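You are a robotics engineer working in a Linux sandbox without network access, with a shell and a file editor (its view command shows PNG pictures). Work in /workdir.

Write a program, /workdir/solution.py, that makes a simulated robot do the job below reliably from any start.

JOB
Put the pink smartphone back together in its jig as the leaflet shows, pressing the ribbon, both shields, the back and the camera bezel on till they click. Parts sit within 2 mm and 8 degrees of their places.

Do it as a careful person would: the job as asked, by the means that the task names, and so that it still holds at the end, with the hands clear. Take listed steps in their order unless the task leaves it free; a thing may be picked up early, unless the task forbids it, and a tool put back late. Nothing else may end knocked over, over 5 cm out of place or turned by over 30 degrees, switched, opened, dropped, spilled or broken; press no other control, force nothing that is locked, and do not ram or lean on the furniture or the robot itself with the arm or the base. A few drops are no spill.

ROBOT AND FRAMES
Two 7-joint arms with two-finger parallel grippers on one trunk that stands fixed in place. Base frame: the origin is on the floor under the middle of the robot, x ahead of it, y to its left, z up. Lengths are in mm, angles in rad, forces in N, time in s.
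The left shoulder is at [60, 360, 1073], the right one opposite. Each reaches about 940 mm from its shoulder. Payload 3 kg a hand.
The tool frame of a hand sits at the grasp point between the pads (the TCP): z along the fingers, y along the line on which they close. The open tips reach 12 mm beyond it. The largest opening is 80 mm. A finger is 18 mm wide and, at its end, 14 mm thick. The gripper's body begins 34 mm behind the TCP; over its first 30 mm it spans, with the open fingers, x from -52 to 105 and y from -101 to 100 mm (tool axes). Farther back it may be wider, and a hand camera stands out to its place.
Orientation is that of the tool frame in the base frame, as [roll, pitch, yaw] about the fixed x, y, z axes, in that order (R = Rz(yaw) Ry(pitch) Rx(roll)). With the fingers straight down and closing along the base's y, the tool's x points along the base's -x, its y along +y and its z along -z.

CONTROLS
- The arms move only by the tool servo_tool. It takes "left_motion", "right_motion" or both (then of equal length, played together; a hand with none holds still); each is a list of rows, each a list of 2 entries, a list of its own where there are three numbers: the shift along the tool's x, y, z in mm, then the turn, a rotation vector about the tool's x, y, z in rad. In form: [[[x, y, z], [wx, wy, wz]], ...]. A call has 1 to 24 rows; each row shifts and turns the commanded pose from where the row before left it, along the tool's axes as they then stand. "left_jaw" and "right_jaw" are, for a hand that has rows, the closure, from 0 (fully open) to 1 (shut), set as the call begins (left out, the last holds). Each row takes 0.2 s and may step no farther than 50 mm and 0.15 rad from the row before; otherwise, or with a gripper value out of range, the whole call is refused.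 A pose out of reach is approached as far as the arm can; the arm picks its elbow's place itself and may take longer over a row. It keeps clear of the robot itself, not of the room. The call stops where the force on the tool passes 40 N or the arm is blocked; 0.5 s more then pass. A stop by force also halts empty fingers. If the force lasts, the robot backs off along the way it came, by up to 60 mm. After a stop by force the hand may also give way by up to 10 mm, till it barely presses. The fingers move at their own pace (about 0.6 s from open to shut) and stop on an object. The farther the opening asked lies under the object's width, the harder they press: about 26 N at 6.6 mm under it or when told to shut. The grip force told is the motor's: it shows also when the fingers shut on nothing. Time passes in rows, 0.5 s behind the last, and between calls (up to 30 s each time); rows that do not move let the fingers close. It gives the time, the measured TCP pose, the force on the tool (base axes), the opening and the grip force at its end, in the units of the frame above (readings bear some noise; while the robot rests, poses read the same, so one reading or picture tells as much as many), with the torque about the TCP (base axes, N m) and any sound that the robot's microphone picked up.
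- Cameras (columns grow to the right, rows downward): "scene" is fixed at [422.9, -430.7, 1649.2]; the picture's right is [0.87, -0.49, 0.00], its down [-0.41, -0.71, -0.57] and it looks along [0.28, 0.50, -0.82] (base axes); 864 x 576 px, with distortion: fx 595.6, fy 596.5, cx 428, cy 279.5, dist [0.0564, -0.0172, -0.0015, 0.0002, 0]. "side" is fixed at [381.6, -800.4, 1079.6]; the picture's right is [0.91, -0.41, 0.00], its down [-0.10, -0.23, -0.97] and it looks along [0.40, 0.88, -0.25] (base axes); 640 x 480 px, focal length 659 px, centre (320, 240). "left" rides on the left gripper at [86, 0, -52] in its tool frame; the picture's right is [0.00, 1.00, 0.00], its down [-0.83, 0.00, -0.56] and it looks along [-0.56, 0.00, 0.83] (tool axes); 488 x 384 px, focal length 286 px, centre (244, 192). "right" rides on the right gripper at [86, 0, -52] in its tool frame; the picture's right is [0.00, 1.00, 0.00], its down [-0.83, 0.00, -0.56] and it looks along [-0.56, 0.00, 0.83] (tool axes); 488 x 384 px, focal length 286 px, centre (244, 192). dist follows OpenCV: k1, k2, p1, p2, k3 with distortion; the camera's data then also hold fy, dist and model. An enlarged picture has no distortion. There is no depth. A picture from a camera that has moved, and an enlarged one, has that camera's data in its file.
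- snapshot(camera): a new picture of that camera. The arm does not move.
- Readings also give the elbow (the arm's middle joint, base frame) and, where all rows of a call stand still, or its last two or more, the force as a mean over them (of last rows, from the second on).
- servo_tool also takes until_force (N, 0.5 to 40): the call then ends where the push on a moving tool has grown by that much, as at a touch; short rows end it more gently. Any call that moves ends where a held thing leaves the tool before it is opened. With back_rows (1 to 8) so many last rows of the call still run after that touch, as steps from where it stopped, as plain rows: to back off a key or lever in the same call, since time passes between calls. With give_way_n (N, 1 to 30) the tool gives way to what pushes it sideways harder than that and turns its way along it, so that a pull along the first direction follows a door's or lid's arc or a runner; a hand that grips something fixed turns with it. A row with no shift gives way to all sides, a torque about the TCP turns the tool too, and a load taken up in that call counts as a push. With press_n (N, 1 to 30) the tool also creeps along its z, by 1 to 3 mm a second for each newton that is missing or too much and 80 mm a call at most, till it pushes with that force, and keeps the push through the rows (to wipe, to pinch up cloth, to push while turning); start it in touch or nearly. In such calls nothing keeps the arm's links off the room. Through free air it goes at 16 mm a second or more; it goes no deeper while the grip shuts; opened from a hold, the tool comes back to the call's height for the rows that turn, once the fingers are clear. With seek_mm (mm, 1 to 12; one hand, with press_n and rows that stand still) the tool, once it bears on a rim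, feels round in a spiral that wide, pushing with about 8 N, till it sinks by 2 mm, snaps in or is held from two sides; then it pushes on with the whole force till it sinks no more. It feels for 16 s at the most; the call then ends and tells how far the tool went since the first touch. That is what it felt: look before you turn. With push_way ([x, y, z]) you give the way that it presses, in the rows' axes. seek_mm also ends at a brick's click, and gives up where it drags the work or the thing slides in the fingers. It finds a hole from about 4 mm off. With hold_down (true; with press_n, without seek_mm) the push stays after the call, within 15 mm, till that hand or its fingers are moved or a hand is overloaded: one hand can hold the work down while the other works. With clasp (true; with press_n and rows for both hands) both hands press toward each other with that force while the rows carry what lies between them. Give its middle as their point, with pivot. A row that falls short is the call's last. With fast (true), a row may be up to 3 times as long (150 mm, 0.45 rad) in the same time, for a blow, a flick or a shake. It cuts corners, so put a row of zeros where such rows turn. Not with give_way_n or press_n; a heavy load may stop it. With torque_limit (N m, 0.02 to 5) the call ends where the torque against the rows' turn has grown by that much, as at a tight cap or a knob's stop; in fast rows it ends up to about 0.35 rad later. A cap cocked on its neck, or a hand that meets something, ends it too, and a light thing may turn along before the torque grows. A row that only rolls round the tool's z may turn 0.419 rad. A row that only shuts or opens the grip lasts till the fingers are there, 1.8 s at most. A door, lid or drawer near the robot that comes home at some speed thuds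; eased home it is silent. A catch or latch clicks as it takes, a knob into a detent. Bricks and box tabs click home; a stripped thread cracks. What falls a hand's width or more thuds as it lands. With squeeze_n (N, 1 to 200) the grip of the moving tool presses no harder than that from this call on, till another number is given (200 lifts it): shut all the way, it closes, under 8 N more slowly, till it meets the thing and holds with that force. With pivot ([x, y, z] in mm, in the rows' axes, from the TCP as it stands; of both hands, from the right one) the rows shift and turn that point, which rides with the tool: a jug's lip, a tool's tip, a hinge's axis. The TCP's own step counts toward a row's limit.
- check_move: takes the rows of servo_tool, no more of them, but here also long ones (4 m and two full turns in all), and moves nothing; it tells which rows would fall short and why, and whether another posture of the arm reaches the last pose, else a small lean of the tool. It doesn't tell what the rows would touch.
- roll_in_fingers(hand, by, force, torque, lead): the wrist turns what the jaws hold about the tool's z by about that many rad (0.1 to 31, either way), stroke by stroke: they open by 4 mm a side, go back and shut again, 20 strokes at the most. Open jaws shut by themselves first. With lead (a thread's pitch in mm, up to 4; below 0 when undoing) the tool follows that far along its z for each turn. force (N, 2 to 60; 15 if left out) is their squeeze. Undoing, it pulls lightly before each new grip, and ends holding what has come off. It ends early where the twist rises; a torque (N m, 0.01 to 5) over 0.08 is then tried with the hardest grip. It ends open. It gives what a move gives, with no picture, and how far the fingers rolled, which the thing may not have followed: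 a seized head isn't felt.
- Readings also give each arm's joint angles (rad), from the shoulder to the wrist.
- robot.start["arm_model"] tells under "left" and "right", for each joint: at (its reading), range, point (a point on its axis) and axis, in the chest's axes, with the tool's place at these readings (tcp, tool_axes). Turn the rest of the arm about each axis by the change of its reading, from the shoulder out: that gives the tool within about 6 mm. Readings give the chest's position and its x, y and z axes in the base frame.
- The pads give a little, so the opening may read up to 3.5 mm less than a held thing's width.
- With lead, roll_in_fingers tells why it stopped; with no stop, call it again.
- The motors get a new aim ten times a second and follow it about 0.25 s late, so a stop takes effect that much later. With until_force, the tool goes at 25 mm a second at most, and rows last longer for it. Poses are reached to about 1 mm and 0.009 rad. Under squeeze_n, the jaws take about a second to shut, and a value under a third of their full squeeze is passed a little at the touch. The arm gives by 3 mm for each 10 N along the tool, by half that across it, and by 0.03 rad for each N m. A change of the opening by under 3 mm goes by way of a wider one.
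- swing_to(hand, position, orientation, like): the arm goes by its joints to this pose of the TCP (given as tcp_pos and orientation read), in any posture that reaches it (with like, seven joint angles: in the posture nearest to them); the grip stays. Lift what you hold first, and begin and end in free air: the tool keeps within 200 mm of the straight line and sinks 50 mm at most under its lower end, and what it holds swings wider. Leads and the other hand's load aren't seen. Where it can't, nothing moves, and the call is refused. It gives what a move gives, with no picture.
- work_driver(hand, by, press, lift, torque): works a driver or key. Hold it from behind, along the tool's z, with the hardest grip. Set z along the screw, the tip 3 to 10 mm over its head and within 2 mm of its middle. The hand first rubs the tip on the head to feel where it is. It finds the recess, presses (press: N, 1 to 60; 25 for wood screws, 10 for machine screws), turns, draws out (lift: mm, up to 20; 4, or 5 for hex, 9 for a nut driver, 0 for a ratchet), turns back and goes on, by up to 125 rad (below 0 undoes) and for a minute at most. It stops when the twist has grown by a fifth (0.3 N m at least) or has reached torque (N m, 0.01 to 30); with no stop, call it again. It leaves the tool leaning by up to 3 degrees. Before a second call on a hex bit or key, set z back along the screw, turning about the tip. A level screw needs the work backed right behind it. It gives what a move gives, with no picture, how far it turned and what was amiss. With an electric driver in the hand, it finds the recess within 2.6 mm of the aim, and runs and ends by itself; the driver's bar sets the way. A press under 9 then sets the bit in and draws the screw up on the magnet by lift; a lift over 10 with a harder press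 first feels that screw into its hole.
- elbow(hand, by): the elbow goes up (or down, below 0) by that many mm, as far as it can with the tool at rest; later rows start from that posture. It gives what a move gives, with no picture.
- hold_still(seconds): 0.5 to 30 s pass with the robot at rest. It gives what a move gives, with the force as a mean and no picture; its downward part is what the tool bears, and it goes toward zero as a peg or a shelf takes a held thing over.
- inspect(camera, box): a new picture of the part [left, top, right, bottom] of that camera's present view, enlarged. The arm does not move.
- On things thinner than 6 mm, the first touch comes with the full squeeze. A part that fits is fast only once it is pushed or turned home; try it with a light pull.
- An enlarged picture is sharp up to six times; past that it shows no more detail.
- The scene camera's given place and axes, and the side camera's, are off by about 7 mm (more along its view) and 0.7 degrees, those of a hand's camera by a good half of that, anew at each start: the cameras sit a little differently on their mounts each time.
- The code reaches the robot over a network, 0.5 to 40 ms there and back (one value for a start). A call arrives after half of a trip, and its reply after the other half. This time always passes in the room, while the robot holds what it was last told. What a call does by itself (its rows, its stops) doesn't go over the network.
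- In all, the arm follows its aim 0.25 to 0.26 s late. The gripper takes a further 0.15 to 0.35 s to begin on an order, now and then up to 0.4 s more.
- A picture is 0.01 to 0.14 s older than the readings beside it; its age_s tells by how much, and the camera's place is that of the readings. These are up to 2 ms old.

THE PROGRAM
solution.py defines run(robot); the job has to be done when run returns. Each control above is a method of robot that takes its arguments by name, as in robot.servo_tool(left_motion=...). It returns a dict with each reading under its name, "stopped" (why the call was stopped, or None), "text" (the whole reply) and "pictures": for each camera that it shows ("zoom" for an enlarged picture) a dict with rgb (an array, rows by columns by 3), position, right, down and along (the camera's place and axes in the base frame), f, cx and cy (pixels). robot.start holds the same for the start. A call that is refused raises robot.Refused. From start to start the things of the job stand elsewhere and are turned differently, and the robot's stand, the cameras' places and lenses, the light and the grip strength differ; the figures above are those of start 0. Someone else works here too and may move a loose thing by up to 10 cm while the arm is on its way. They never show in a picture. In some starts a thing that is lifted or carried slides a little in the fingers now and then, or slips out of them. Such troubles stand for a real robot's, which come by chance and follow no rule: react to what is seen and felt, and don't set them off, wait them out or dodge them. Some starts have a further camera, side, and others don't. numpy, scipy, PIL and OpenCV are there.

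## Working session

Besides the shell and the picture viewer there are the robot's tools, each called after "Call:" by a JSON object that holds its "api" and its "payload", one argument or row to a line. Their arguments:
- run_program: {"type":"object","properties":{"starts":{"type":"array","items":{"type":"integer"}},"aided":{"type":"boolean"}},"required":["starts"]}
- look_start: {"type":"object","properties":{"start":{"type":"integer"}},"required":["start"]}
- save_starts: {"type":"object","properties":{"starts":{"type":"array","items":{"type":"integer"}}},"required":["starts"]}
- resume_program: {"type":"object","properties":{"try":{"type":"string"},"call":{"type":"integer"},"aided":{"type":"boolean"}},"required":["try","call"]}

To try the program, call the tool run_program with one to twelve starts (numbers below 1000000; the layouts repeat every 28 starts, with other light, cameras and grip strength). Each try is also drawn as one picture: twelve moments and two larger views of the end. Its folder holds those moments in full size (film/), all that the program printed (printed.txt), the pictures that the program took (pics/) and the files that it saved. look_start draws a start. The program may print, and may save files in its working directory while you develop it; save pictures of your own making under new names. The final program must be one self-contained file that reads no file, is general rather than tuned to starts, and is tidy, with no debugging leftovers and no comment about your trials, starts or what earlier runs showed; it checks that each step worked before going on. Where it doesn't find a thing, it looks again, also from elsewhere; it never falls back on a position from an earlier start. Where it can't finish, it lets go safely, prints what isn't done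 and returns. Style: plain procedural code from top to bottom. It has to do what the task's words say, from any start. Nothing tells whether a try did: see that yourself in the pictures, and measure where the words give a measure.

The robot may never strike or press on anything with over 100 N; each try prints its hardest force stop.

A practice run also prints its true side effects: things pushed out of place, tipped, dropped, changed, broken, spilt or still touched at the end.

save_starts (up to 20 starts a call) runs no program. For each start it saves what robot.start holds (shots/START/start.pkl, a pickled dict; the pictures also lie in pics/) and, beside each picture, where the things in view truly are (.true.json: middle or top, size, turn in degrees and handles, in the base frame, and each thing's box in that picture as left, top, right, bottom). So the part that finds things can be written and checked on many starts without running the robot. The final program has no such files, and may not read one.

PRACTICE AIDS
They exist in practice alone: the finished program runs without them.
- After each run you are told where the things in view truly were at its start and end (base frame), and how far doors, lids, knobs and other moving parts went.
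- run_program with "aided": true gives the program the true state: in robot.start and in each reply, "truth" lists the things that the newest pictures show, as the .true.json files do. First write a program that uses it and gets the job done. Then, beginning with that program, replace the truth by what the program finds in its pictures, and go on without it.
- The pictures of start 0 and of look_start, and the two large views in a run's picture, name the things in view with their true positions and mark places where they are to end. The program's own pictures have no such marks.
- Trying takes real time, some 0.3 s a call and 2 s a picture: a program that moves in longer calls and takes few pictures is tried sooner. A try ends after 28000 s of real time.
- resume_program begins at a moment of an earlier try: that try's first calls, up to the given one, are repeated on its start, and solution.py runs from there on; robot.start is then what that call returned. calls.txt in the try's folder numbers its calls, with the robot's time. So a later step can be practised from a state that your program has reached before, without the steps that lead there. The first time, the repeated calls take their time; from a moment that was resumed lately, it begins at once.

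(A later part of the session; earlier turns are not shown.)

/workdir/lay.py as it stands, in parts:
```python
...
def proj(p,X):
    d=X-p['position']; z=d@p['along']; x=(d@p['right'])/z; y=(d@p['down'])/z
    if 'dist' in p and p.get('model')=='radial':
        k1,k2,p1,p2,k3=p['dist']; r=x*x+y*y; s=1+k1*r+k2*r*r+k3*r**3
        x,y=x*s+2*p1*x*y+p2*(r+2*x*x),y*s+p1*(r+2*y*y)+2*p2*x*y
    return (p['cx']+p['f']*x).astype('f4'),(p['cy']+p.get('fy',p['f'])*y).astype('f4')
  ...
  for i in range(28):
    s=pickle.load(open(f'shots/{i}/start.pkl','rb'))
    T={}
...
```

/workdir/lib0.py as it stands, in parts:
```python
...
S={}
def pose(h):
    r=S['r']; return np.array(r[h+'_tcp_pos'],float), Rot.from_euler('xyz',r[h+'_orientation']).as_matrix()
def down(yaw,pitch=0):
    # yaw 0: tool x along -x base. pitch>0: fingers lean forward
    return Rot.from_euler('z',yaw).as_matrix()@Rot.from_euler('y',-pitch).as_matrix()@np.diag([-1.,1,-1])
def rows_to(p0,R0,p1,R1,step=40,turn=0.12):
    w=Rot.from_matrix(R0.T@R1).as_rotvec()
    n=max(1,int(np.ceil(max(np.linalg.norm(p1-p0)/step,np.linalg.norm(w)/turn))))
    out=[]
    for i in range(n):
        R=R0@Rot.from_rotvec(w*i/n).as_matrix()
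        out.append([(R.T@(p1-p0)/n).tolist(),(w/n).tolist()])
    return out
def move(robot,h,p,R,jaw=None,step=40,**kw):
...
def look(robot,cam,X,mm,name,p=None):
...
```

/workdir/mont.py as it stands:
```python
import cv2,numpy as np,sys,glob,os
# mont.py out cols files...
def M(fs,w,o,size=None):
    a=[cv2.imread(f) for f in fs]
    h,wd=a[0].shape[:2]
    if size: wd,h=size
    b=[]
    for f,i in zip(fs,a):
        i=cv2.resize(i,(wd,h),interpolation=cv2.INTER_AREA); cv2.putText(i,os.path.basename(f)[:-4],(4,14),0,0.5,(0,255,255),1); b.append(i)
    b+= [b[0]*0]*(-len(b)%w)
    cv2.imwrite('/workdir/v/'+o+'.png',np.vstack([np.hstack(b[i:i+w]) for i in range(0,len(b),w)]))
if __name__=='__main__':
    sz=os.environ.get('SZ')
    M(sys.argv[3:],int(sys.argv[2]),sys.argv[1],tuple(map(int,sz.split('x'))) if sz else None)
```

```bash
cd /workdir; cat >> lib0.py <<'E'
def tilted(h,yaw,th):
    # camera on the far side, fingers leaning forward by th
    return Rot.from_euler('z',yaw).as_matrix()@Rot.from_euler('y',-th).as_matrix()@np.diag([1.,-1,-1])
def flip(robot,h):
    p,R=pose(h); s=-1 if h=='left' else 1
    for k in (1,2):
        move(robot,h,p,down(s*k*np.pi/2*0.999))
def slack(h,p,R):
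    Sh=np.array([60,360 if h=='left' else -360,1073.]); z=R[:,2]; d=Sh-(np.asarray(p)-207*z); a=d@z
    return 719.4-np.hypot(a,np.linalg.norm(d-a*z)-88)
E
cat lib0.py > solution.py; cat >> solution.py <<'E'
def run(robot):
    S['r']=robot.start
    C=np.array([765,-20,760.])
    move(robot,'left',[500,400,1020],down(0))
    h='right'
    move(robot,h,[600,-150,950],down(0))
    k=0
    def shot(p,R,xs=(0,),mm=150):
        nonlocal k
        print('slack',slack(h,p,R))
        move(robot,h,p,R); robot.hold_still(seconds=0.5); S['r']=robot.hold_still(seconds=0.5)
        for x in xs:
            look(robot,h,C+[x,0,0],mm,f'c{k:02d}'); k+=1
    shot(C+[-40,0,110],down(0),(-45,0,45),60)
    shot(C+[-80,0,90],down(0.7,0.2),(-45,0,45),60)
    shot(C+[-60,0,90],down(-0.7,0.1),(-45,0,45),60)
    move(robot,h,[650,-100,930],down(0))
    flip(robot,h)
    shot(C+[-40,0,90],tilted(h,0,0.5),(-45,0,45),60)
    shot(C+[-10,0,110],tilted(h,0,0.2),(-45,0,45),60)
    shot(C+[-30,0,90],tilted(h,-0.8,0.3),(-45,0,45),60)
    shot(C+[-30,0,90],tilted(h,0.5,0.3),(-45,0,45),60)
    # touch tests
    R=tilted(h,0,0.4)
    def touch(d,f):
        q,Q=pose(h); r=robot.servo_tool(**{h+'_motion':rows_to(q,Q,q+d,Q,2)},until_force=f); S['r']=r
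        print('touch',r['stopped'],r[h+'_tcp_pos'],r[h+'_wrist_force'])
    move(robot,h,C+[-130,0,60],R,jaw=1)
    move(robot,h,C+[-130,0,10],R)
    touch([0,0,-25],3)
    move(robot,h,C+[-125,0,-4],R)
    touch([35,0,0],15)
    move(robot,h,C+[-125,0,40],R)
    move(robot,h,C+[0,-70,40],R)
    move(robot,h,C+[0,-62,11],R)
    touch([0,20,0],8)
    move(robot,h,C+[0,-70,40],R)
    move(robot,h,C+[-40,0,90],tilted(h,0,0.5))
    look(robot,h,C,180,'end')
E
```

```text
(no output)
```

Call:
{"api": "run_program", "payload": {
  "starts": [8]
}}

```text
start 8: the program ran to its end; ended at 59 s after 59 calls; force stops 0; side effects: none; picture: runs/008_start8/film.png
truly, at the start (base frame, mm): blue logic board middle [830.0, 302.0, 754.0], turned -76.0 degrees; green socket board middle [845.0, 240.0, 754.0], turned -76.0 degrees; loudspeaker module middle [858.0, 188.0, 755.0], turned -76.0 degrees; large silver camera middle [768.0, 293.0, 756.0], turned -76.0 degrees; gold wide camera middle [782.0, 237.0, 756.0], turned -76.0 degrees; red earpiece middle [714.0, 280.0, 755.0], turned -76.0 degrees; coin motor middle [728.0, 223.0, 755.0], turned -76.0 degrees; silver flat battery middle [854.0, -236.0, 755.0], turned -82.0 degrees; orange ribbon strip middle [850.0, -313.0, 753.0], turned -82.0 degrees; steel upper shield middle [761.0, -249.0, 755.0], turned -82.0 degrees; black lower shield middle [728.0, -318.0, 755.0], turned -82.0 degrees; pink back shell middle [828.0, -401.0, 756.0], turned -82.0 degrees; camera bezel middle [742.0, 167.0, 754.0], turned -76.0 degrees; white sorting board middle [782.0, 237.0, 746.0], turned -76.0 degrees; pink phone chassis middle [765.0, -20.0, 757.0], turned -90.0 degrees; aluminium phone jig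 middle [765.0, -20.0, 749.0], turned -90.0 degrees
truly, at the end (base frame, mm): blue logic board middle [830.0, 302.0, 754.0], turned -76.0 degrees; green socket board middle [845.0, 240.0, 754.0], turned -76.0 degrees; loudspeaker module middle [858.0, 188.0, 755.0], turned -76.0 degrees; large silver camera middle [768.0, 293.0, 756.0], turned -76.0 degrees; gold wide camera middle [782.0, 237.0, 756.0], turned -76.0 degrees; red earpiece middle [714.0, 280.0, 755.0], turned -76.0 degrees; coin motor middle [728.0, 223.0, 755.0], turned -76.0 degrees; silver flat battery middle [854.0, -236.0, 755.0], turned -82.0 degrees; orange ribbon strip middle [850.0, -313.0, 753.0], turned -82.0 degrees; steel upper shield middle [761.0, -249.0, 755.0], turned -82.0 degrees; black lower shield middle [728.0, -318.0, 755.0], turned -82.0 degrees; pink back shell middle [828.0, -401.0, 756.0], turned -82.0 degrees; camera bezel middle [742.0, 167.0, 754.0], turned -76.0 degrees; pink phone chassis middle [775.0, -19.0, 757.0], turned -90.0 degrees; aluminium phone jig middle [775.0, -19.0, 749.0], turned -90.0 degrees; white sorting board middle [782.0, 237.0, 746.0], turned -76.0 degrees
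769536158
move right [725. -20. 870.] err [0.7 0.7 0.9] [ 0.0016 -0.006  -0.0004] None F [-0.3, -0.9, -0.1] w 79.8 5.0 []
slack 133.2887776232202
move right [685. -20. 850.] err [-1.5 -0.9 -1.2] [-0.0014  0.0041  0.0019] None F [0.4, 0.7, -0.6] w 79.8 9.7 []
slack 85.42088171721537
move right [705. -20. 850.] err [1.  0.8 0.7] [ 0.004  -0.0008 -0.0042] None F [0.3, 0.6, 0.0] w 79.8 14.7 []
move right [ 650 -100  930] err [ 0.6 -0.2 -0.2] [ 0.0016 -0.005   0.0016] None F [-0.4, -0.2, 0.1] w 79.8 18.6 []
move right [ 650.6 -100.2  929.8] err [-0.4  0.1 -0.7] [-0.002  -0.0006 -0.0006] None F [0.6, -0.4, 0.5] w 79.8 22.0 []
move right [ 650.6 -100.2  929.8] err [-0.5 -0.3  0.1] [-0.0016  0.009   0.0031] None F [-0.1, -0.3, 0.7] w 79.8 25.3 []
slack 134.5187599831562
move right [725. -20. 850.] err [0.1 0.7 0.4] [-0.0005  0.001  -0.0033] None F [-0.9, 0.7, 0.7] w 79.8 26.8 []
slack 68.84500183599425
move right [755. -20. 870.] err [ 0.3 -0.7 -0.6] [0.0045 0.001  0.0009] None F [-0.4, 0.6, -0.6] w 79.8 30.0 []
slack 66.70579231078307
move right [735. -20. 850.] err [-0.6  0.6  0.4] [-0.0018 -0.0025 -0.0058] None F [0.8, -0.4, 0.4] w 79.8 34.0 []
slack 106.67054070109157
move right [735. -20. 850.] err [ 0.4 -0.4  0.7] [0.0029 0.0039 0.0084] None F [0.1, 0.1, 0.5] w 79.8 38.8 []
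move right [635. -20. 820.] err [-0.4 -0.4  1. ] [-0.0033 -0.003   0.0036] None F [0.0, 0.3, -0.4] w 0.0 42.5 []
move right [635. -20. 770.] err [ 0.8  0.2 -0.5] [-0.0033 -0.003  -0.0054] None F [-0.1, 0.6, 0.1] w 0.0 43.4 []
touch stopped in row 10 (right hand): the force on the tool changed by as much as was asked; the commanded pose now lies on the row's line, as far along as the tool got [634.4, -20.0, 754.9] [-0.3, 0.0, 0.1]
move right [640. -20. 756.] err [ 0.3  0.2 -0.2] [-0.0004  0.006  -0.0042] None F [1.2, 0.2, -0.2] w 0.0 46.6 []
touch None [673.8, -19.4, 756.6] [-6.0, -0.4, 0.2]
move right [640. -20. 800.] err [ 1.2 -1.  -1.3] [ 0.0033 -0.003  -0.0036] None F [0.5, -0.6, -0.8] w 0.0 51.6 []
move right [765. -90. 800.] err [-0.8  1.1  1.7] [0.0015 0.006  0.0006] None F [-0.5, 0.1, 0.3] w 0.0 52.9 []
move right [765. -82. 771.] err [ 0.4 -1.   0.8] [-0.0033 -0.005  -0.0034] None F [-0.3, 0.0, 0.6] w 0.0 53.6 []
touch None [766.6, -64.9, 770.3] [1.1, -5.1, 0.7]
move right [765. -90. 800.] err [ 0.1  2.3 -0.3] [ 0.007 -0.001  0.007] None F [-0.4, 0.6, 0.8] w 0.0 57.0 []
move right [725. -20. 850.] err [ 1.1 -0.7  0.2] [-0.0014  0.001  -0.0048] None F [0.0, 0.7, 0.2] w 0.0 58.9 []
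```

```bash
cd /workdir/runs; cd $(ls -d */ | tail -1); pwd; head -20 printed.txt;  SZ=366x288 python3 /workdir/mont.py a 5 c??.png end.png
```

```text
/workdir/runs/008_start8
move left [ 500  400 1020] err [-0.8 -0.1  0.8] [-0.0016 -0.003  -0.0016] None F [0.0, 0.0, -0.4] w 79.9 1.6 []
move right [ 600 -150  950] err [0.3 0.5 1. ] [-0.0016  0.004  -0.0006] None F [0.2, -0.3, 0.0] w 79.8 2.7 []
slack 60.51102769536158
move right [725. -20. 870.] err [0.7 0.7 0.9] [ 0.0016 -0.006  -0.0004] None F [-0.3, -0.9, -0.1] w 79.8 5.0 []
slack 133.2887776232202
move right [685. -20. 850.] err [-1.5 -0.9 -1.2] [-0.0014  0.0041  0.0019] None F [0.4, 0.7, -0.6] w 79.8 9.7 []
slack 85.42088171721537
move right [705. -20. 850.] err [1.  0.8 0.7] [ 0.004  -0.0008 -0.0042] None F [0.3, 0.6, 0.0] w 79.8 14.7 []
move right [ 650 -100  930] err [ 0.6 -0.2 -0.2] [ 0.0016 -0.005   0.0016] None F [-0.4, -0.2, 0.1] w 79.8 18.6 []
move right [ 650.6 -100.2  929.8] err [-0.4  0.1 -0.7] [-0.002  -0.0006 -0.0006] None F [0.6, -0.4, 0.5] w 79.8 22.0 []
move right [ 650.6 -100.2  929.8] err [-0.5 -0.3  0.1] [-0.0016  0.009   0.0031] None F [-0.1, -0.3, 0.7] w 79.8 25.3 []
slack 134.5187599831562
move right [725. -20. 850.] err [0.1 0.7 0.4] [-0.0005  0.001  -0.0033] None F [-0.9, 0.7, 0.7] w 79.8 26.8 []
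slack 68.84500183599425
move right [755. -20. 870.] err [ 0.3 -0.7 -0.6] [0.0045 0.001  0.0009] None F [-0.4, 0.6, -0.6] w 79.8 30.0 []
slack 66.70579231078307
move right [735. -20. 850.] err [-0.6  0.6  0.4] [-0.0018 -0.0025 -0.0058] None F [0.8, -0.4, 0.4] w 79.8 34.0 []
slack 106.67054070109157
move right [735. -20. 850.] err [ 0.4 -0.4  0.7] [0.0029 0.0039 0.0084] None F [0.1, 0.1, 0.5] w 79.8 38.8 []
move right [635. -20. 820.] err [-0.4 -0.4  1. ] [-0.0033 -0.003   0.0036] None F [0.0, 0.3, -0.4] w 0.0 42.5 []
```

View /workdir/v/a.png

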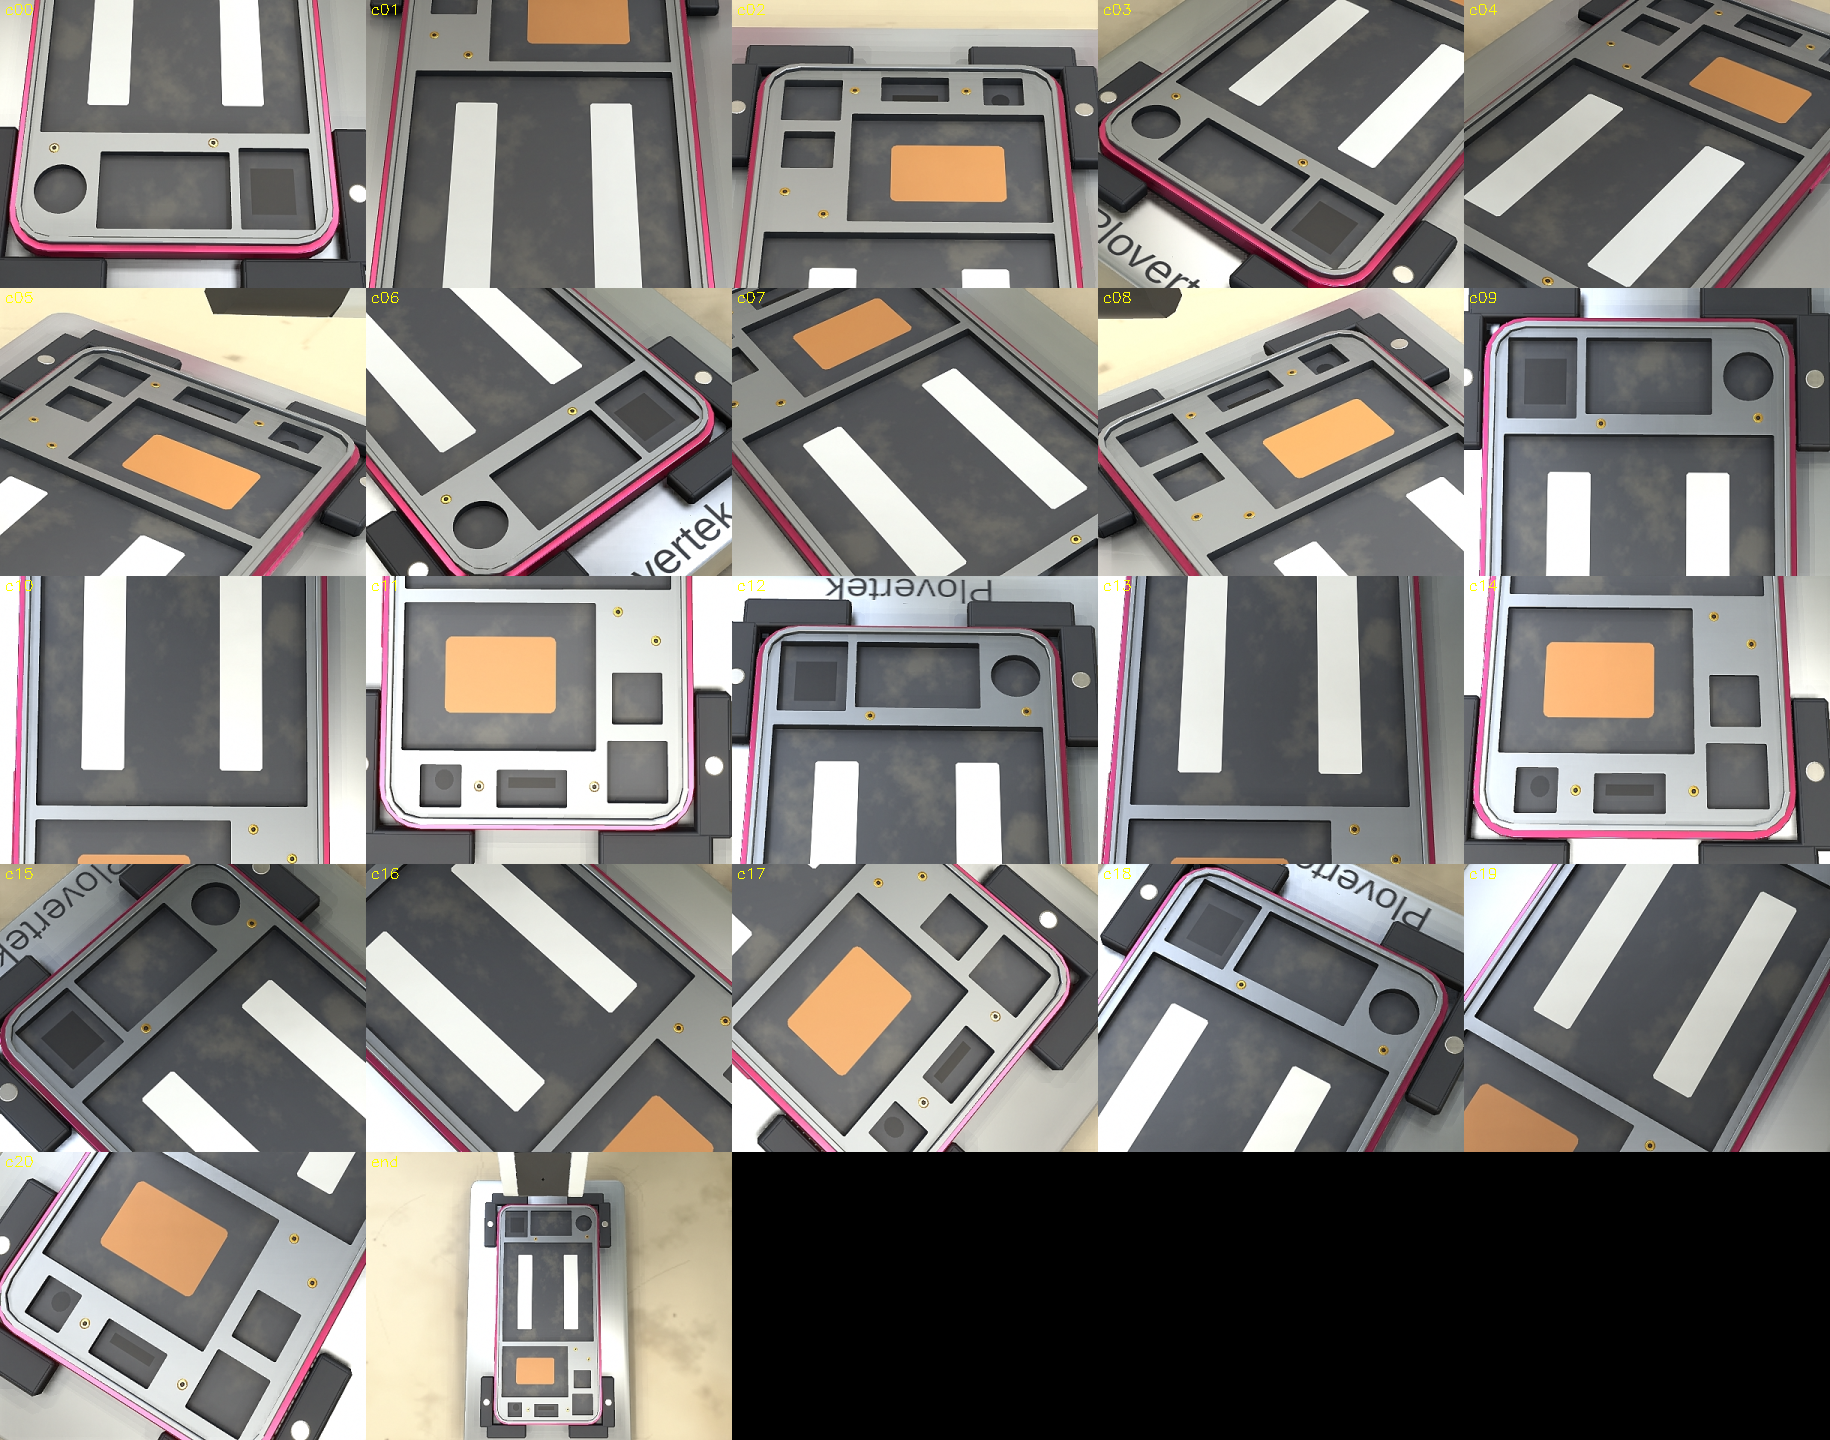

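```bash
cd /workdir; cat > o1.py <<'E'
import pickle,cv2,numpy as np
from lay import *
ims=[]
for i in range(28):
    s=pickle.load(open(f'shots/{i}/start.pkl','rb'))
    x,y=np.meshgrid(np.arange(1150,480,-3.),np.arange(650,-650,-3.),indexing='ij')
    p=s['pictures']['scene']
    u,v=proj(p,np.stack([x,y,x*0+742],-1)); o=cv2.remap(p['rgb'],u,v,cv2.INTER_LINEAR)[:,:,::-1].copy()
    for X in (600,800,1000): cv2.line(o,(0,(1150-X)//3),(15,(1150-X)//3),(0,0,255),2)
    cv2.putText(o,str(i),(20,20),0,0.7,(0,0,255),2)
    ims.append(o)
cv2.imwrite('v/a.png',np.vstack([np.hstack(ims[j*4:j*4+4]) for j in range(7)]))
E
python3 o1.py
```

```text
(no output)
```

View /workdir/v/a.png

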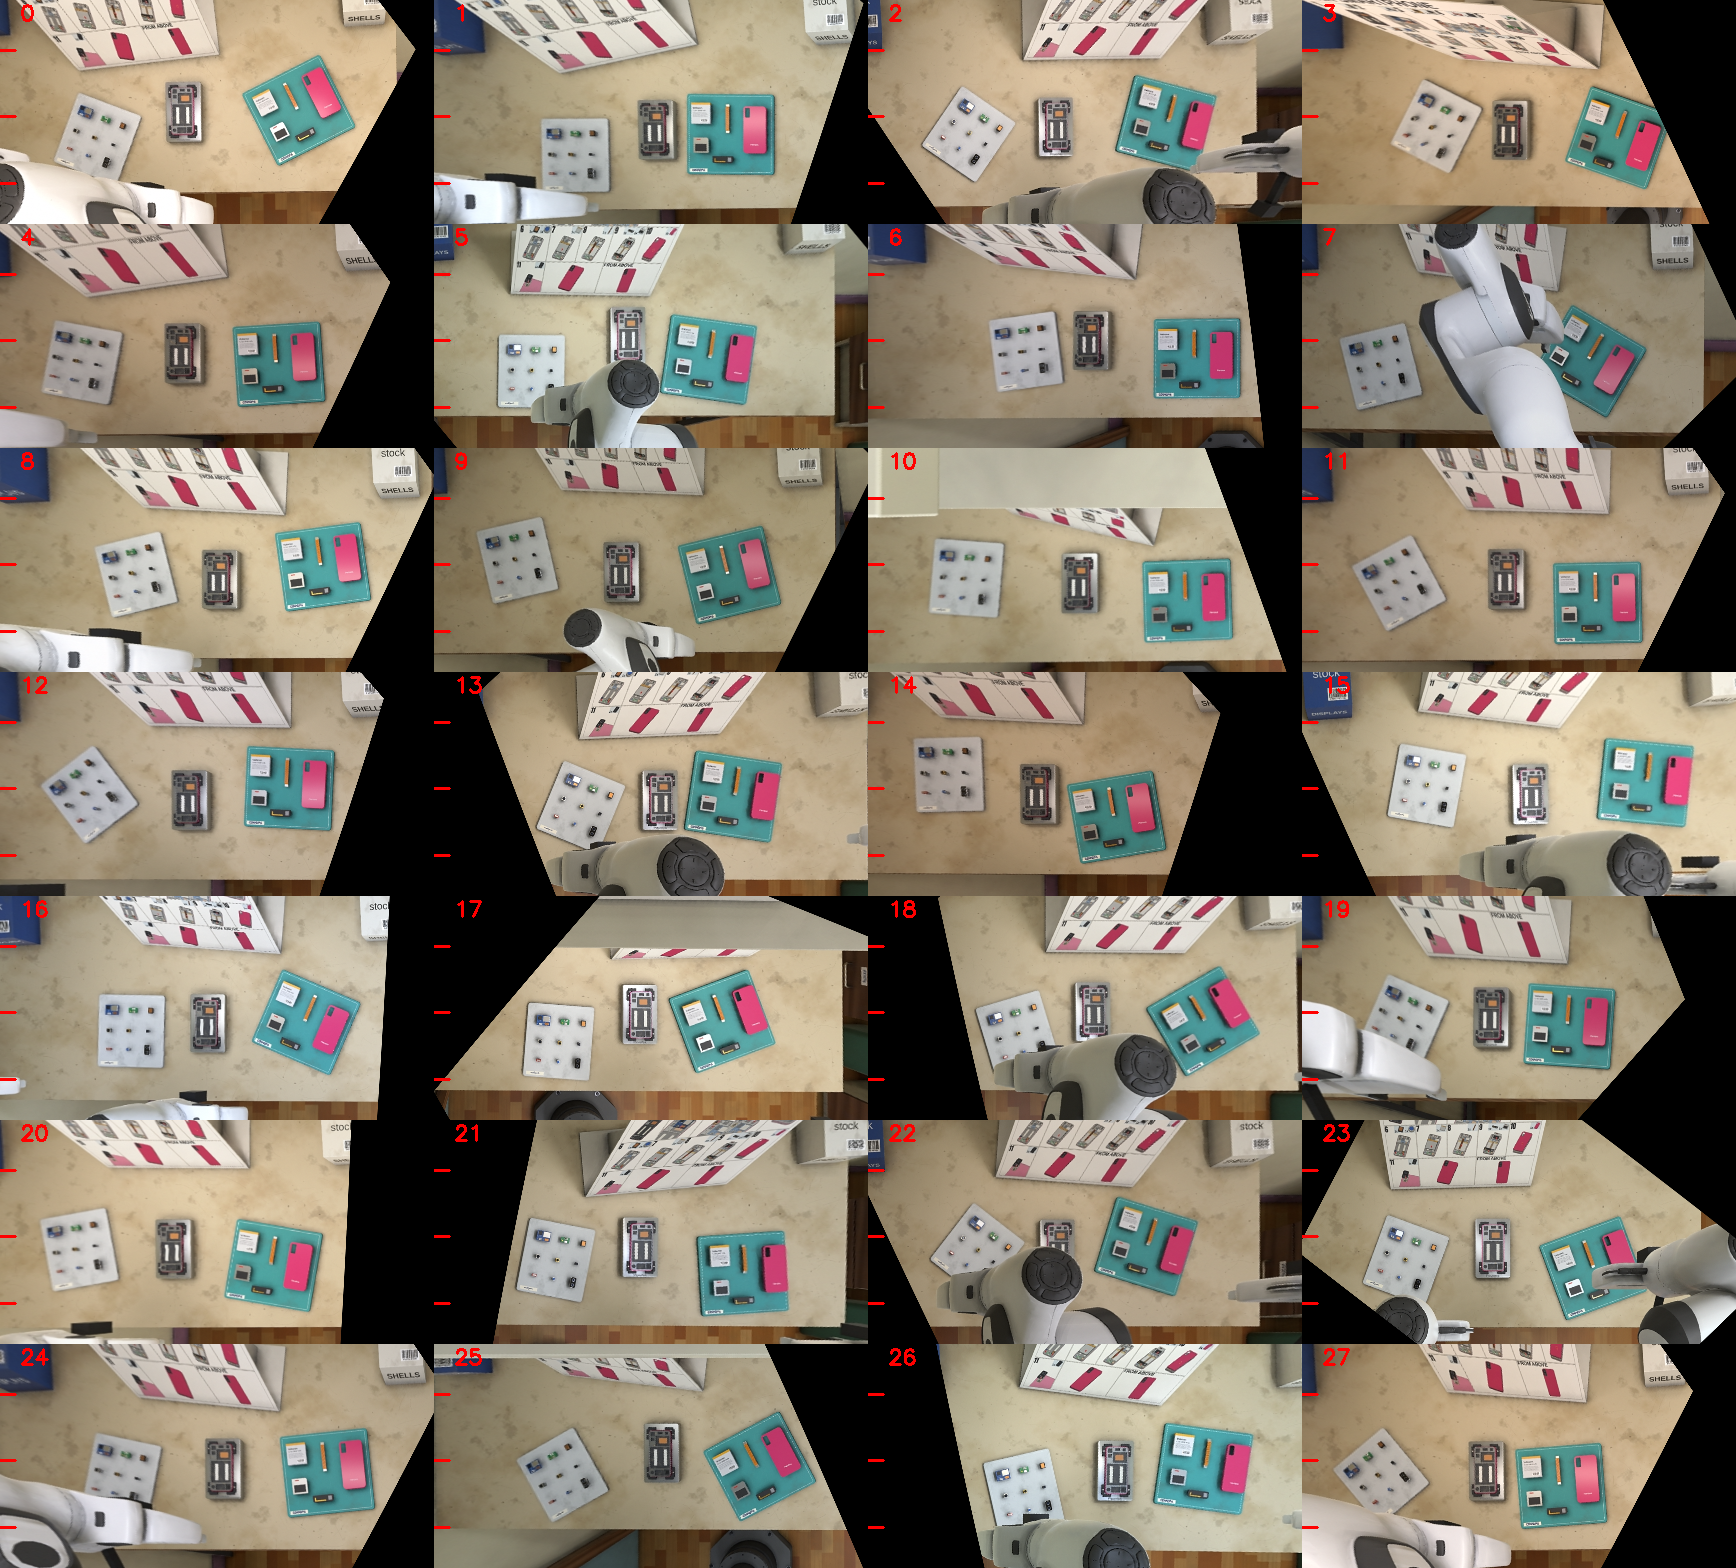

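```bash
cd /workdir; cat > o2.py <<'E'
import pickle,cv2,numpy as np,glob
from scipy.spatial.transform import Rotation as Rot
np.set_printoptions(precision=4,suppress=True,linewidth=150)
for i in range(0,6):
    s=pickle.load(open(f'shots/{i}/start.pkl','rb'))
    for h in ('left','right'):
        p=s['pictures'][h]; Q=Rot.from_euler('xyz',s[h+'_orientation']).as_matrix()
        print(i,h,Q.T@(p['position']-s[h+'_tcp_pos']),Q.T@p['right'],Q.T@p['along'])
A=[]
for f in sorted(glob.glob('runs/008_start8/c??.pkl')):
    p,q,Q,_=pickle.load(open(f,'rb'))
    A.append(np.r_[Q.T@(p['position']-q),Q.T@p['right'],Q.T@p['along'],p['f'],p['cx'],p['cy']])
A=np.array(A); print(A[::3]); print(A.mean(0),A.std(0))
from lay import proj
o=[]
for k in (9,10,11):
    p,q,Q,_=pickle.load(open(f'runs/008_start8/c{k:02d}.pkl','rb'))
    x,y=np.meshgrid(765+np.arange(80,-80,-.125),-20+np.arange(45,-45,-.125),indexing='ij')
    u,v=proj(p,np.stack([x,y,x*0+760],-1)); o.append(cv2.remap(p['rgb'],u,v,cv2.INTER_LINEAR)[:,:,::-1])
o=np.vstack([o[2][:480],o[1][480:860],o[0][860:]])
cv2.imwrite('v/a.png',o)
E
python3 o2.py
```

```text
0 left [ 86.8003   0.5794 -52.0997] [0.0001 1.     0.0011] [-0.5633 -0.0008  0.8262]
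0 right [ 86.3998   0.4045 -51.8002] [-0.0017  1.      0.0005] [-0.5639 -0.0013  0.8258]
1 left [ 86.4995  -0.83   -52.2003] [-0.      1.      0.0006] [-0.5624 -0.0005  0.8268]
1 right [ 86.2999  -0.3045 -51.8002] [-0.0002  1.      0.0009] [-0.5625 -0.0009  0.8268]
2 left [ 86.6996  -0.6301 -52.2003] [0.0004 1.     0.0026] [-0.5619 -0.0019  0.8272]
2 right [ 86.2997  -0.6043 -52.0004] [-0.0002  1.      0.0026] [-0.5619 -0.0022  0.8272]
3 left [ 86.5001  -0.1699 -51.9999] [-0.0016  1.      0.0019] [-0.5619 -0.0024  0.8273]
3 right [ 86.6     -0.0436 -51.9   ] [-0.0013  1.      0.0024] [-0.562  -0.0028  0.8272]
4 left [ 86.9999   0.1209 -51.8001] [ 0.0007  1.     -0.0021] [-0.5614  0.0022  0.8276]
4 right [ 86.5001   0.2339 -52.1001] [ 0.0013  1.     -0.0022] [-0.5615  0.0026  0.8275]
5 left [ 85.7997   0.472  -51.9998] [-0.0007  1.      0.0007] [-0.5621 -0.001   0.8271]
5 right [ 86.3001   0.2859 -51.6999] [0.0003 1.     0.0006] [-0.5621 -0.0004  0.8271]
[[  86.3907    0.1472  -51.8191    0.0007    1.       -0.0003   -0.5621    0.0007    0.827  1153.4     250.      355.3   ]
 [  86.7985    0.031   -51.7955    0.0004    1.        0.0002   -0.5637    0.0001    0.826  1109.2     389.5     201.7   ]
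 [  86.1202   -0.3457  -52.0777    0.0003    1.       -0.0011   -0.5625    0.001     0.8268 1073.5     187.7     240.8   ]
 [  86.2198    0.0815  -51.9183    0.0004    1.        0.001    -0.5606   -0.0005    0.828  1163.      239.9     -52.    ]
 [  86.3806   -0.0378  -51.7745    0.0014    1.        0.       -0.5617    0.0008    0.8273 1316.6     244.      -17.5   ]
 [  86.1841    0.3882  -51.6704    0.0003    1.        0.0021   -0.5623   -0.0015    0.8269 1155.9     175.3      32.3   ]
 [  86.1758    0.1995  -51.9575    0.0008    1.        0.       -0.5605    0.0004    0.8282 1155.9     288.5      12.1   ]]
[  86.3242    0.0663  -51.859     0.0006    1.        0.0003   -0.5619    0.0001    0.8272 1188.381   263.6524  171.    ] [  0.216    0.2104   0.125    0.0004   0.       0.0009   0.0011   0.0008   0.0007 124.1398 200.3874 201.0518]
```

View /workdir/v/a.png

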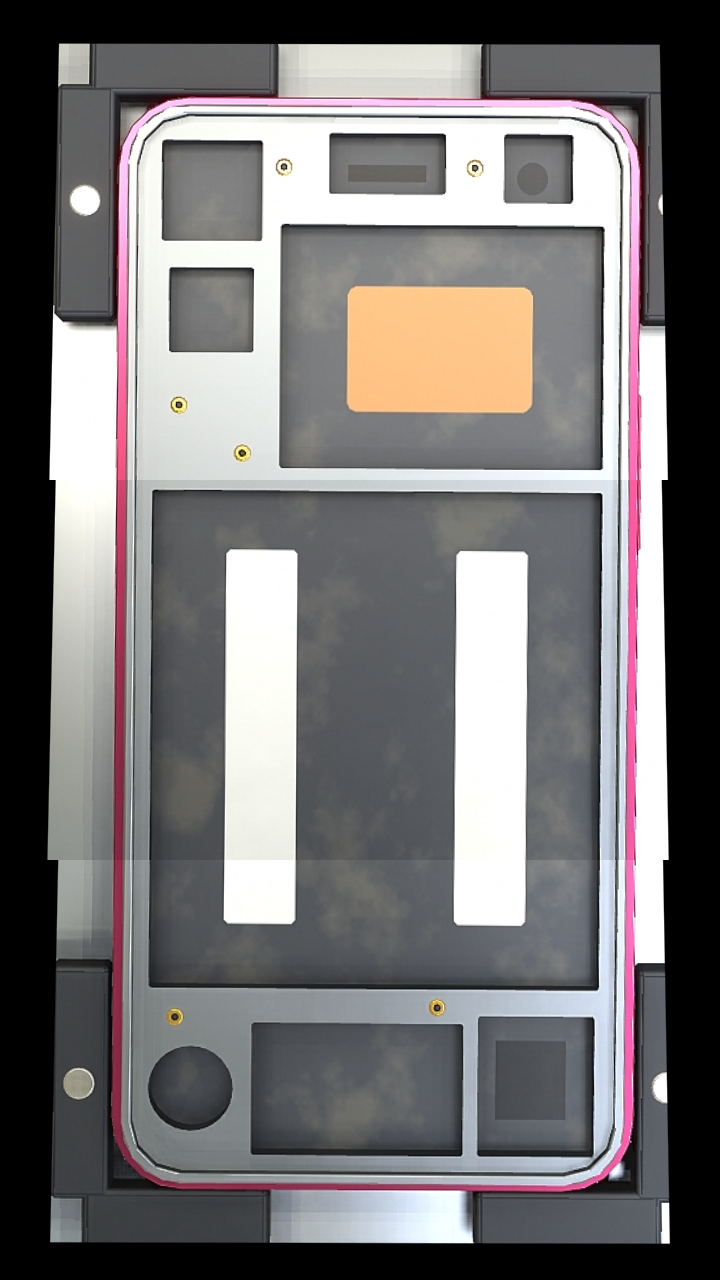

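```bash
cd /workdir; cat > ba.py <<'E'
import pickle,cv2,numpy as np,glob,sys
from scipy.spatial.transform import Rotation as Rot
from scipy.optimize import least_squares
np.set_printoptions(precision=3,suppress=True,linewidth=170)
RC=np.array([[0,1,0],[-0.8271,0,-0.5620],[-0.5620,0,0.8271]]).T; RC=Rot.from_matrix(RC).as_matrix(); TC=np.array([86.3,0,-51.9])
def load(f,src='tcp'):
    p,q,Q,_=pickle.load(open(f,'rb'))
    if src=='cam':
        Rc=Rot.from_matrix(np.array([p['right'],p['down'],p['along']]).T).as_matrix(); Q=Rc@RC.T; q=p['position']-Q@TC
    return dict(im=cv2.GaussianBlur(p['rgb'].astype('f4'),(0,0),0.8),rgb=p['rgb'],q=q,Q=Q,f=p['f'],c=np.array([p['cx']-.5,p['cy']-.5]))
def proj(v,cal,X):
    Rc=v['Q']@RC@Rot.from_rotvec(cal[3:6]).as_matrix(); d=(X-v['q']-v['Q']@(TC+cal[:3]))@Rc
    return v['c']+v['f']*(1+(cal[6] if len(cal)>6 else 0))*d[:,:2]/d[:,2:]
def rect(u,v,a,b,z,m=1.0,step=1.2,n=None):
    P=[];N=[]
    for k,(nx,ny) in enumerate(((1,0),(-1,0),(0,1),(0,-1))):
        L=(b if nx else a)/2-m
        for t in np.linspace(-L,L,n[0 if nx else 1]):
            P.append([u+nx*a/2+t*abs(ny),v+ny*b/2+t*abs(nx),z]); N.append([nx,ny,0])
    return np.array(P),np.array(N,float)
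def measure(v,uv,n,r,pol):
    s=np.arange(-r-1,r+1.01,.5); t=n[:,::-1]*[1,-1]
    pr=0
    for o in (-2,0,2):
        g=(uv+o*t)[:,None]+s[None,:,None]*n[:,None]
        pr=pr+cv2.remap(v['im'],g[...,0].astype('f4'),g[...,1].astype('f4'),cv2.INTER_CUBIC)/3
    d=pr[:,2:]-pr[:,:-2]; s=s[1:-1]
    g=np.where(pol[:,None]==0,np.linalg.norm(d,axis=2),pol[:,None]*d.sum(2)/1.732)
    k=np.argmax(g[:,1:-1],1)+1; i=np.arange(len(k))
    a,b,c=g[i,k-1],g[i,k],g[i,k+1]
    off=s[k]+.5*np.clip(.5*(a-c)/np.minimum(a-2*b+c,-1e-6),-1,1)
    H,W=v['im'].shape[:2]
    ok=(b>6)&(b>=a)&(b>=c)&(uv[:,0]>r+3)&(uv[:,0]<W-r-3)&(uv[:,1]>r+3)&(uv[:,1]<H-r-3)
    return uv+off[:,None]*n,ok
if __name__=='__main__':
  names='sil gold ear blk logic bat sock spk pad s1 s2'.split()
  G0=np.array([[57,21,12.6,12.6,0],[42,21,10.6,10.6,0],[60.5,-1,7.6,14.6,0],[60,-20,8.6,8.6,0],[37.5,-8,30.6,40.6,0],[-12,0,62.6,56.6,0],[-56.3,2,16.6,26.6,0],[-56,-20.5,17.6,14.6,0],[37.5,-8,16,23,-2],[-12,14.5,47,9,-2],[-12,-14.5,47,9,-2]],float)
  ns=[(max(4,int(g[3]/2)),max(4,int(g[2]/2))) for g in G0]
  def model(G):
    a=[rect(*g,m=1.5,n=n) for g,n in zip(G,ns)]
    return np.vstack([x[0] for x in a]),np.vstack([x[1] for x in a]),np.concatenate([np.full(len(x[0]),1 if k<8 else -1) for k,x in enumerate(a)])
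  for src in ('tcp','cam'):
    V=[load(f,src) for f in sorted(glob.glob('runs/008_start8/c??.pkl'))]
    x=np.r_[0,0,0,0,0,0,0,760,G0.ravel()]
    def W(x):
        G=x[8:].reshape(-1,5); P,N,pol=model(G); return P+[765,-20,x[7]],N,pol
    for it,r in enumerate([45,35,25,15,8,5,4,3]):
        P,N,pol=W(x); M=[]
        for v in V:
            uv=proj(v,x,P); t=proj(v,x,P+.1*np.cross([0,0,1],N))-uv; n=t[:,::-1]*[1,-1]; n/=np.linalg.norm(n,axis=1)[:,None]
            n*=np.sign(((proj(v,x,P+.1*N)-uv)*n).sum(1))[:,None]
            m,ok=measure(v,uv,n,r,pol); M.append((m[ok],n[ok],ok))
        def res(y,sep=False):
            P=W(y)[0]; o=[((proj(v,y,P[ok])-m)*n).sum(1) for v,(m,n,ok) in zip(V,M)]
            if sep: return o
            wt=np.ones((11,5))*(1000 if it<4 else .1); wt[:8,4]=1000
            return np.concatenate(o+[((y[8:]-G0.ravel())*wt.ravel()),[y[6]*(1e5 if it<6 else 1)]])
        x=least_squares(res,x,loss='soft_l1',f_scale=r/8,x_scale=np.r_[1,1,1,.01,.01,.01,.01,1,np.ones(55)],max_nfev=12).x
    o=res(x,True)
    print(src,x[:3],x[3:7]*1000,x[7],np.median(np.abs(np.concatenate(o)))*1.48); print(np.array([np.median(np.abs(a))*1.48 for a in o]))
    if src=='tcp':
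      for n,g in zip(names,x[8:].reshape(-1,5)): print(n,g)
      np.save('cal8.npy',x)
E
time python3 ba.py
```

```text
tcp [ 0.966 -1.541  0.062] [ 1.173 -0.91  -6.463 -1.204] 758.5451723981934 0.5089191117285065
[0.245 0.434 0.503 0.444 0.233 0.185 0.468 0.424 0.366 0.831 0.73  0.373 1.036 0.489 0.2   1.409 1.516 1.538 0.741 0.355 1.627]
sil [57.498 20.719 12.739 12.73  -0.   ]
gold [42.431 20.748 10.693 10.708 -0.   ]
ear [60.965 -1.392  7.696 14.726 -0.   ]
blk [ 60.417 -20.475   8.713   8.702  -0.   ]
logic [37.858 -8.379 30.79  40.856 -0.   ]
bat [-11.824  -0.254  62.909  56.925   0.   ]
sock [-55.997   1.837  16.739  26.787   0.   ]
spk [-55.548 -20.768  17.736  14.729   0.   ]
pad [37.848 -8.257 16.021 23.644 -2.013]
s1 [-11.7    14.388  47.803   9.104  -2.073]
s2 [-11.746 -15.022  47.81    9.108  -2.07 ]
cam [ 1.458 -1.924 -1.235] [  0.832   0.509 -10.562   3.583] 759.3555776356299 0.5528360617421684
[0.965 1.206 1.075 0.506 0.312 0.35  0.877 0.749 0.521 0.3   0.531 0.515 0.97  0.947 1.099 0.538 0.394 0.264 0.487 0.29  0.365]
real	0m15.669s
user	0m23.756s
sys	0m0.310s
```

```bash
cd /workdir; cat > ba2.py <<'E'
from ba import *
x=np.load('cal8.npy'); G=x[8:].reshape(-1,5).copy(); G[:,:4]/=1.003
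ns=[(max(4,int(g[3]/2)),max(4,int(g[2]/2))) for g in G]
a=[rect(*g,m=1.5,n=n) for g,n in zip(G,ns)]
P,N,pol=np.vstack([x[0] for x in a]),np.vstack([x[1] for x in a]),np.concatenate([np.full(len(x[0]),1 if k<8 else -1) for k,x in enumerate(a)])
P=P+[765,-20,759]
fs=sorted(glob.glob('runs/008_start8/c??.pkl'))
V=[load(f) for f in fs]; V2=[load(f,'cam') for f in fs]
cal=x[:6].copy()
out=[]
for s in range(7):
    y=np.zeros(6)
    def mv(v,y): return dict(v,q=v['q']+y[:3],Q=Rot.from_rotvec(y[3:]).as_matrix()@v['Q'])
    for r in (8,4,3):
        M=[]
        for v in V[3*s:3*s+3]:
            v=mv(v,y)
            uv=proj(v,cal,P); t=proj(v,cal,P+.1*np.cross([0,0,1],N))-uv; n=t[:,::-1]*[1,-1]; n/=np.linalg.norm(n,axis=1)[:,None]
            n*=np.sign(((proj(v,cal,P+.1*N)-uv)*n).sum(1))[:,None]
            m,ok=measure(v,uv,n,r,pol); M.append((m[ok],n[ok],ok))
        res=lambda y:np.concatenate([((proj(mv(v,y),cal,P[ok])-m)*n).sum(1) for v,(m,n,ok) in zip(V[3*s:3*s+3],M)])
        y=least_squares(res,y,loss='soft_l1',f_scale=.3,x_scale=[1,1,1,.01,.01,.01]).x
    v,w=V[3*s],V2[3*s]
    print(s,'fit-tcp',y[:3],y[3:]*1000,'cam-tcp',w['q']-v['q'],Rot.from_matrix(w['Q']@v['Q'].T).as_rotvec()*1000,np.median(np.abs(res(y)))*1.48)
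E
time python3 ba2.py
```

```text
0 fit-tcp [0.258 0.245 0.057] [-1.759 -0.066 -0.046] cam-tcp [-0.081  0.227 -0.065] [ 0.326 -0.186  0.728] 0.1602430714040102
1 fit-tcp [0.156 0.013 0.075] [ 1.029 -1.827 -0.521] cam-tcp [-0.342 -0.213 -0.005] [ 1.138 -1.72   0.373] 0.11831144431182548
2 fit-tcp [0.274 0.101 0.157] [-2.77  -0.414 -0.262] cam-tcp [-0.026 -0.321  0.248] [ 0.37  -1.096  0.459] 0.13723234665634967
3 fit-tcp [ 0.19  -0.03  -0.006] [1.011 1.475 0.063] cam-tcp [ 0.067 -0.068 -0.108] [ 0.65  -1.684  0.85 ] 0.17834088687419483
4 fit-tcp [ 0.117 -0.14   0.256] [0.539 2.054 0.995] cam-tcp [ 0.124 -0.081 -0.129] [-0.293 -0.299  1.344] 0.16742698616500773
5 fit-tcp [ 0.023  0.002 -0.104] [3.797 1.478 0.374] cam-tcp [-0.271 -0.163 -0.228] [ 1.599 -1.104  0.946] 0.13027343342581374
6 fit-tcp [ 0.27  -0.023  0.079] [-1.104  1.142  0.232] cam-tcp [ 0.13  -0.233 -0.106] [ 0.693 -1.712  0.758] 0.14472305414254852
real	0m1.045s
user	0m1.052s
sys	0m0.165s
```

```bash
cd /workdir; cat lib0.py > solution.py; cat >> solution.py <<'E'
def fk(m,q):
    T=np.eye(4)
    for a,pt,d in zip(m['axis'],m['point'],np.array(q)-m['at']):
        R=Rot.from_rotvec(np.array(a)/np.linalg.norm(a)*d).as_matrix(); A=np.eye(4); A[:3,:3]=R; A[:3,3]=pt-R@pt; T=T@A
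    return T[:3,:3]@m['tcp']+T[:3,3]+[0,0,1073],T[:3,:3]@np.array(m['tool_axes']).T
def run(robot):
    S['r']=robot.start; h='left'; m=robot.start['arm_model'][h]
    move(robot,'right',[500,-400,1020],down(0))
    move(robot,h,[600,200,950],down(0)); flip(robot,h)
    move(robot,h,[700,0,800],tilted(h,0,0.35))
    rng=np.random.default_rng(0); log=[]
    def rec(tag,c,r): log.append((tag,np.array(c),r['time_s'],r[h+'_tcp_pos'],r[h+'_orientation'],r[h+'_joint angles'],r[h+'_elbow'])); S['r']=r
    R=tilted(h,0,0.35); c=np.zeros(3)
    t=time.time()
    for ax in range(3):
        for s in [1]*20+[-1]*20:
            d=np.eye(3)[ax]*0.15*s; c=c+d
            rec('line',c,robot.servo_tool(left_motion=[[(R.T@d).tolist(),[0,0,0]]]))
    for i in range(100):
        n=rng.uniform(-1,1,3); d=n-c; c=n
        rec('rand',c,robot.servo_tool(left_motion=[[(R.T@d).tolist(),[0,0,0]]]))
    print('real',time.time()-t)
    q0=np.array(S['r'][h+'_joint angles'])
    for j in (0,2,5):
        for k in range(10):
            q=q0.copy(); q[j]+=k*0.0005; p,Q=fk(m,q)
            try:
                r=robot.swing_to(hand=h,position=p.tolist(),orientation=Rot.from_matrix(Q).as_euler('xyz').tolist(),like=q.tolist()); rec('swing',np.r_[p,q],r)
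                print(j,k,np.round(p,2),r[h+'_tcp_pos'],np.round(np.array(r[h+'_joint angles'])-q0,3),r['time_s'])
            except robot.Refused as e: print(e)
    pickle.dump((log,m),open('log.pkl','wb'))
E
```

```text
(no output)
```

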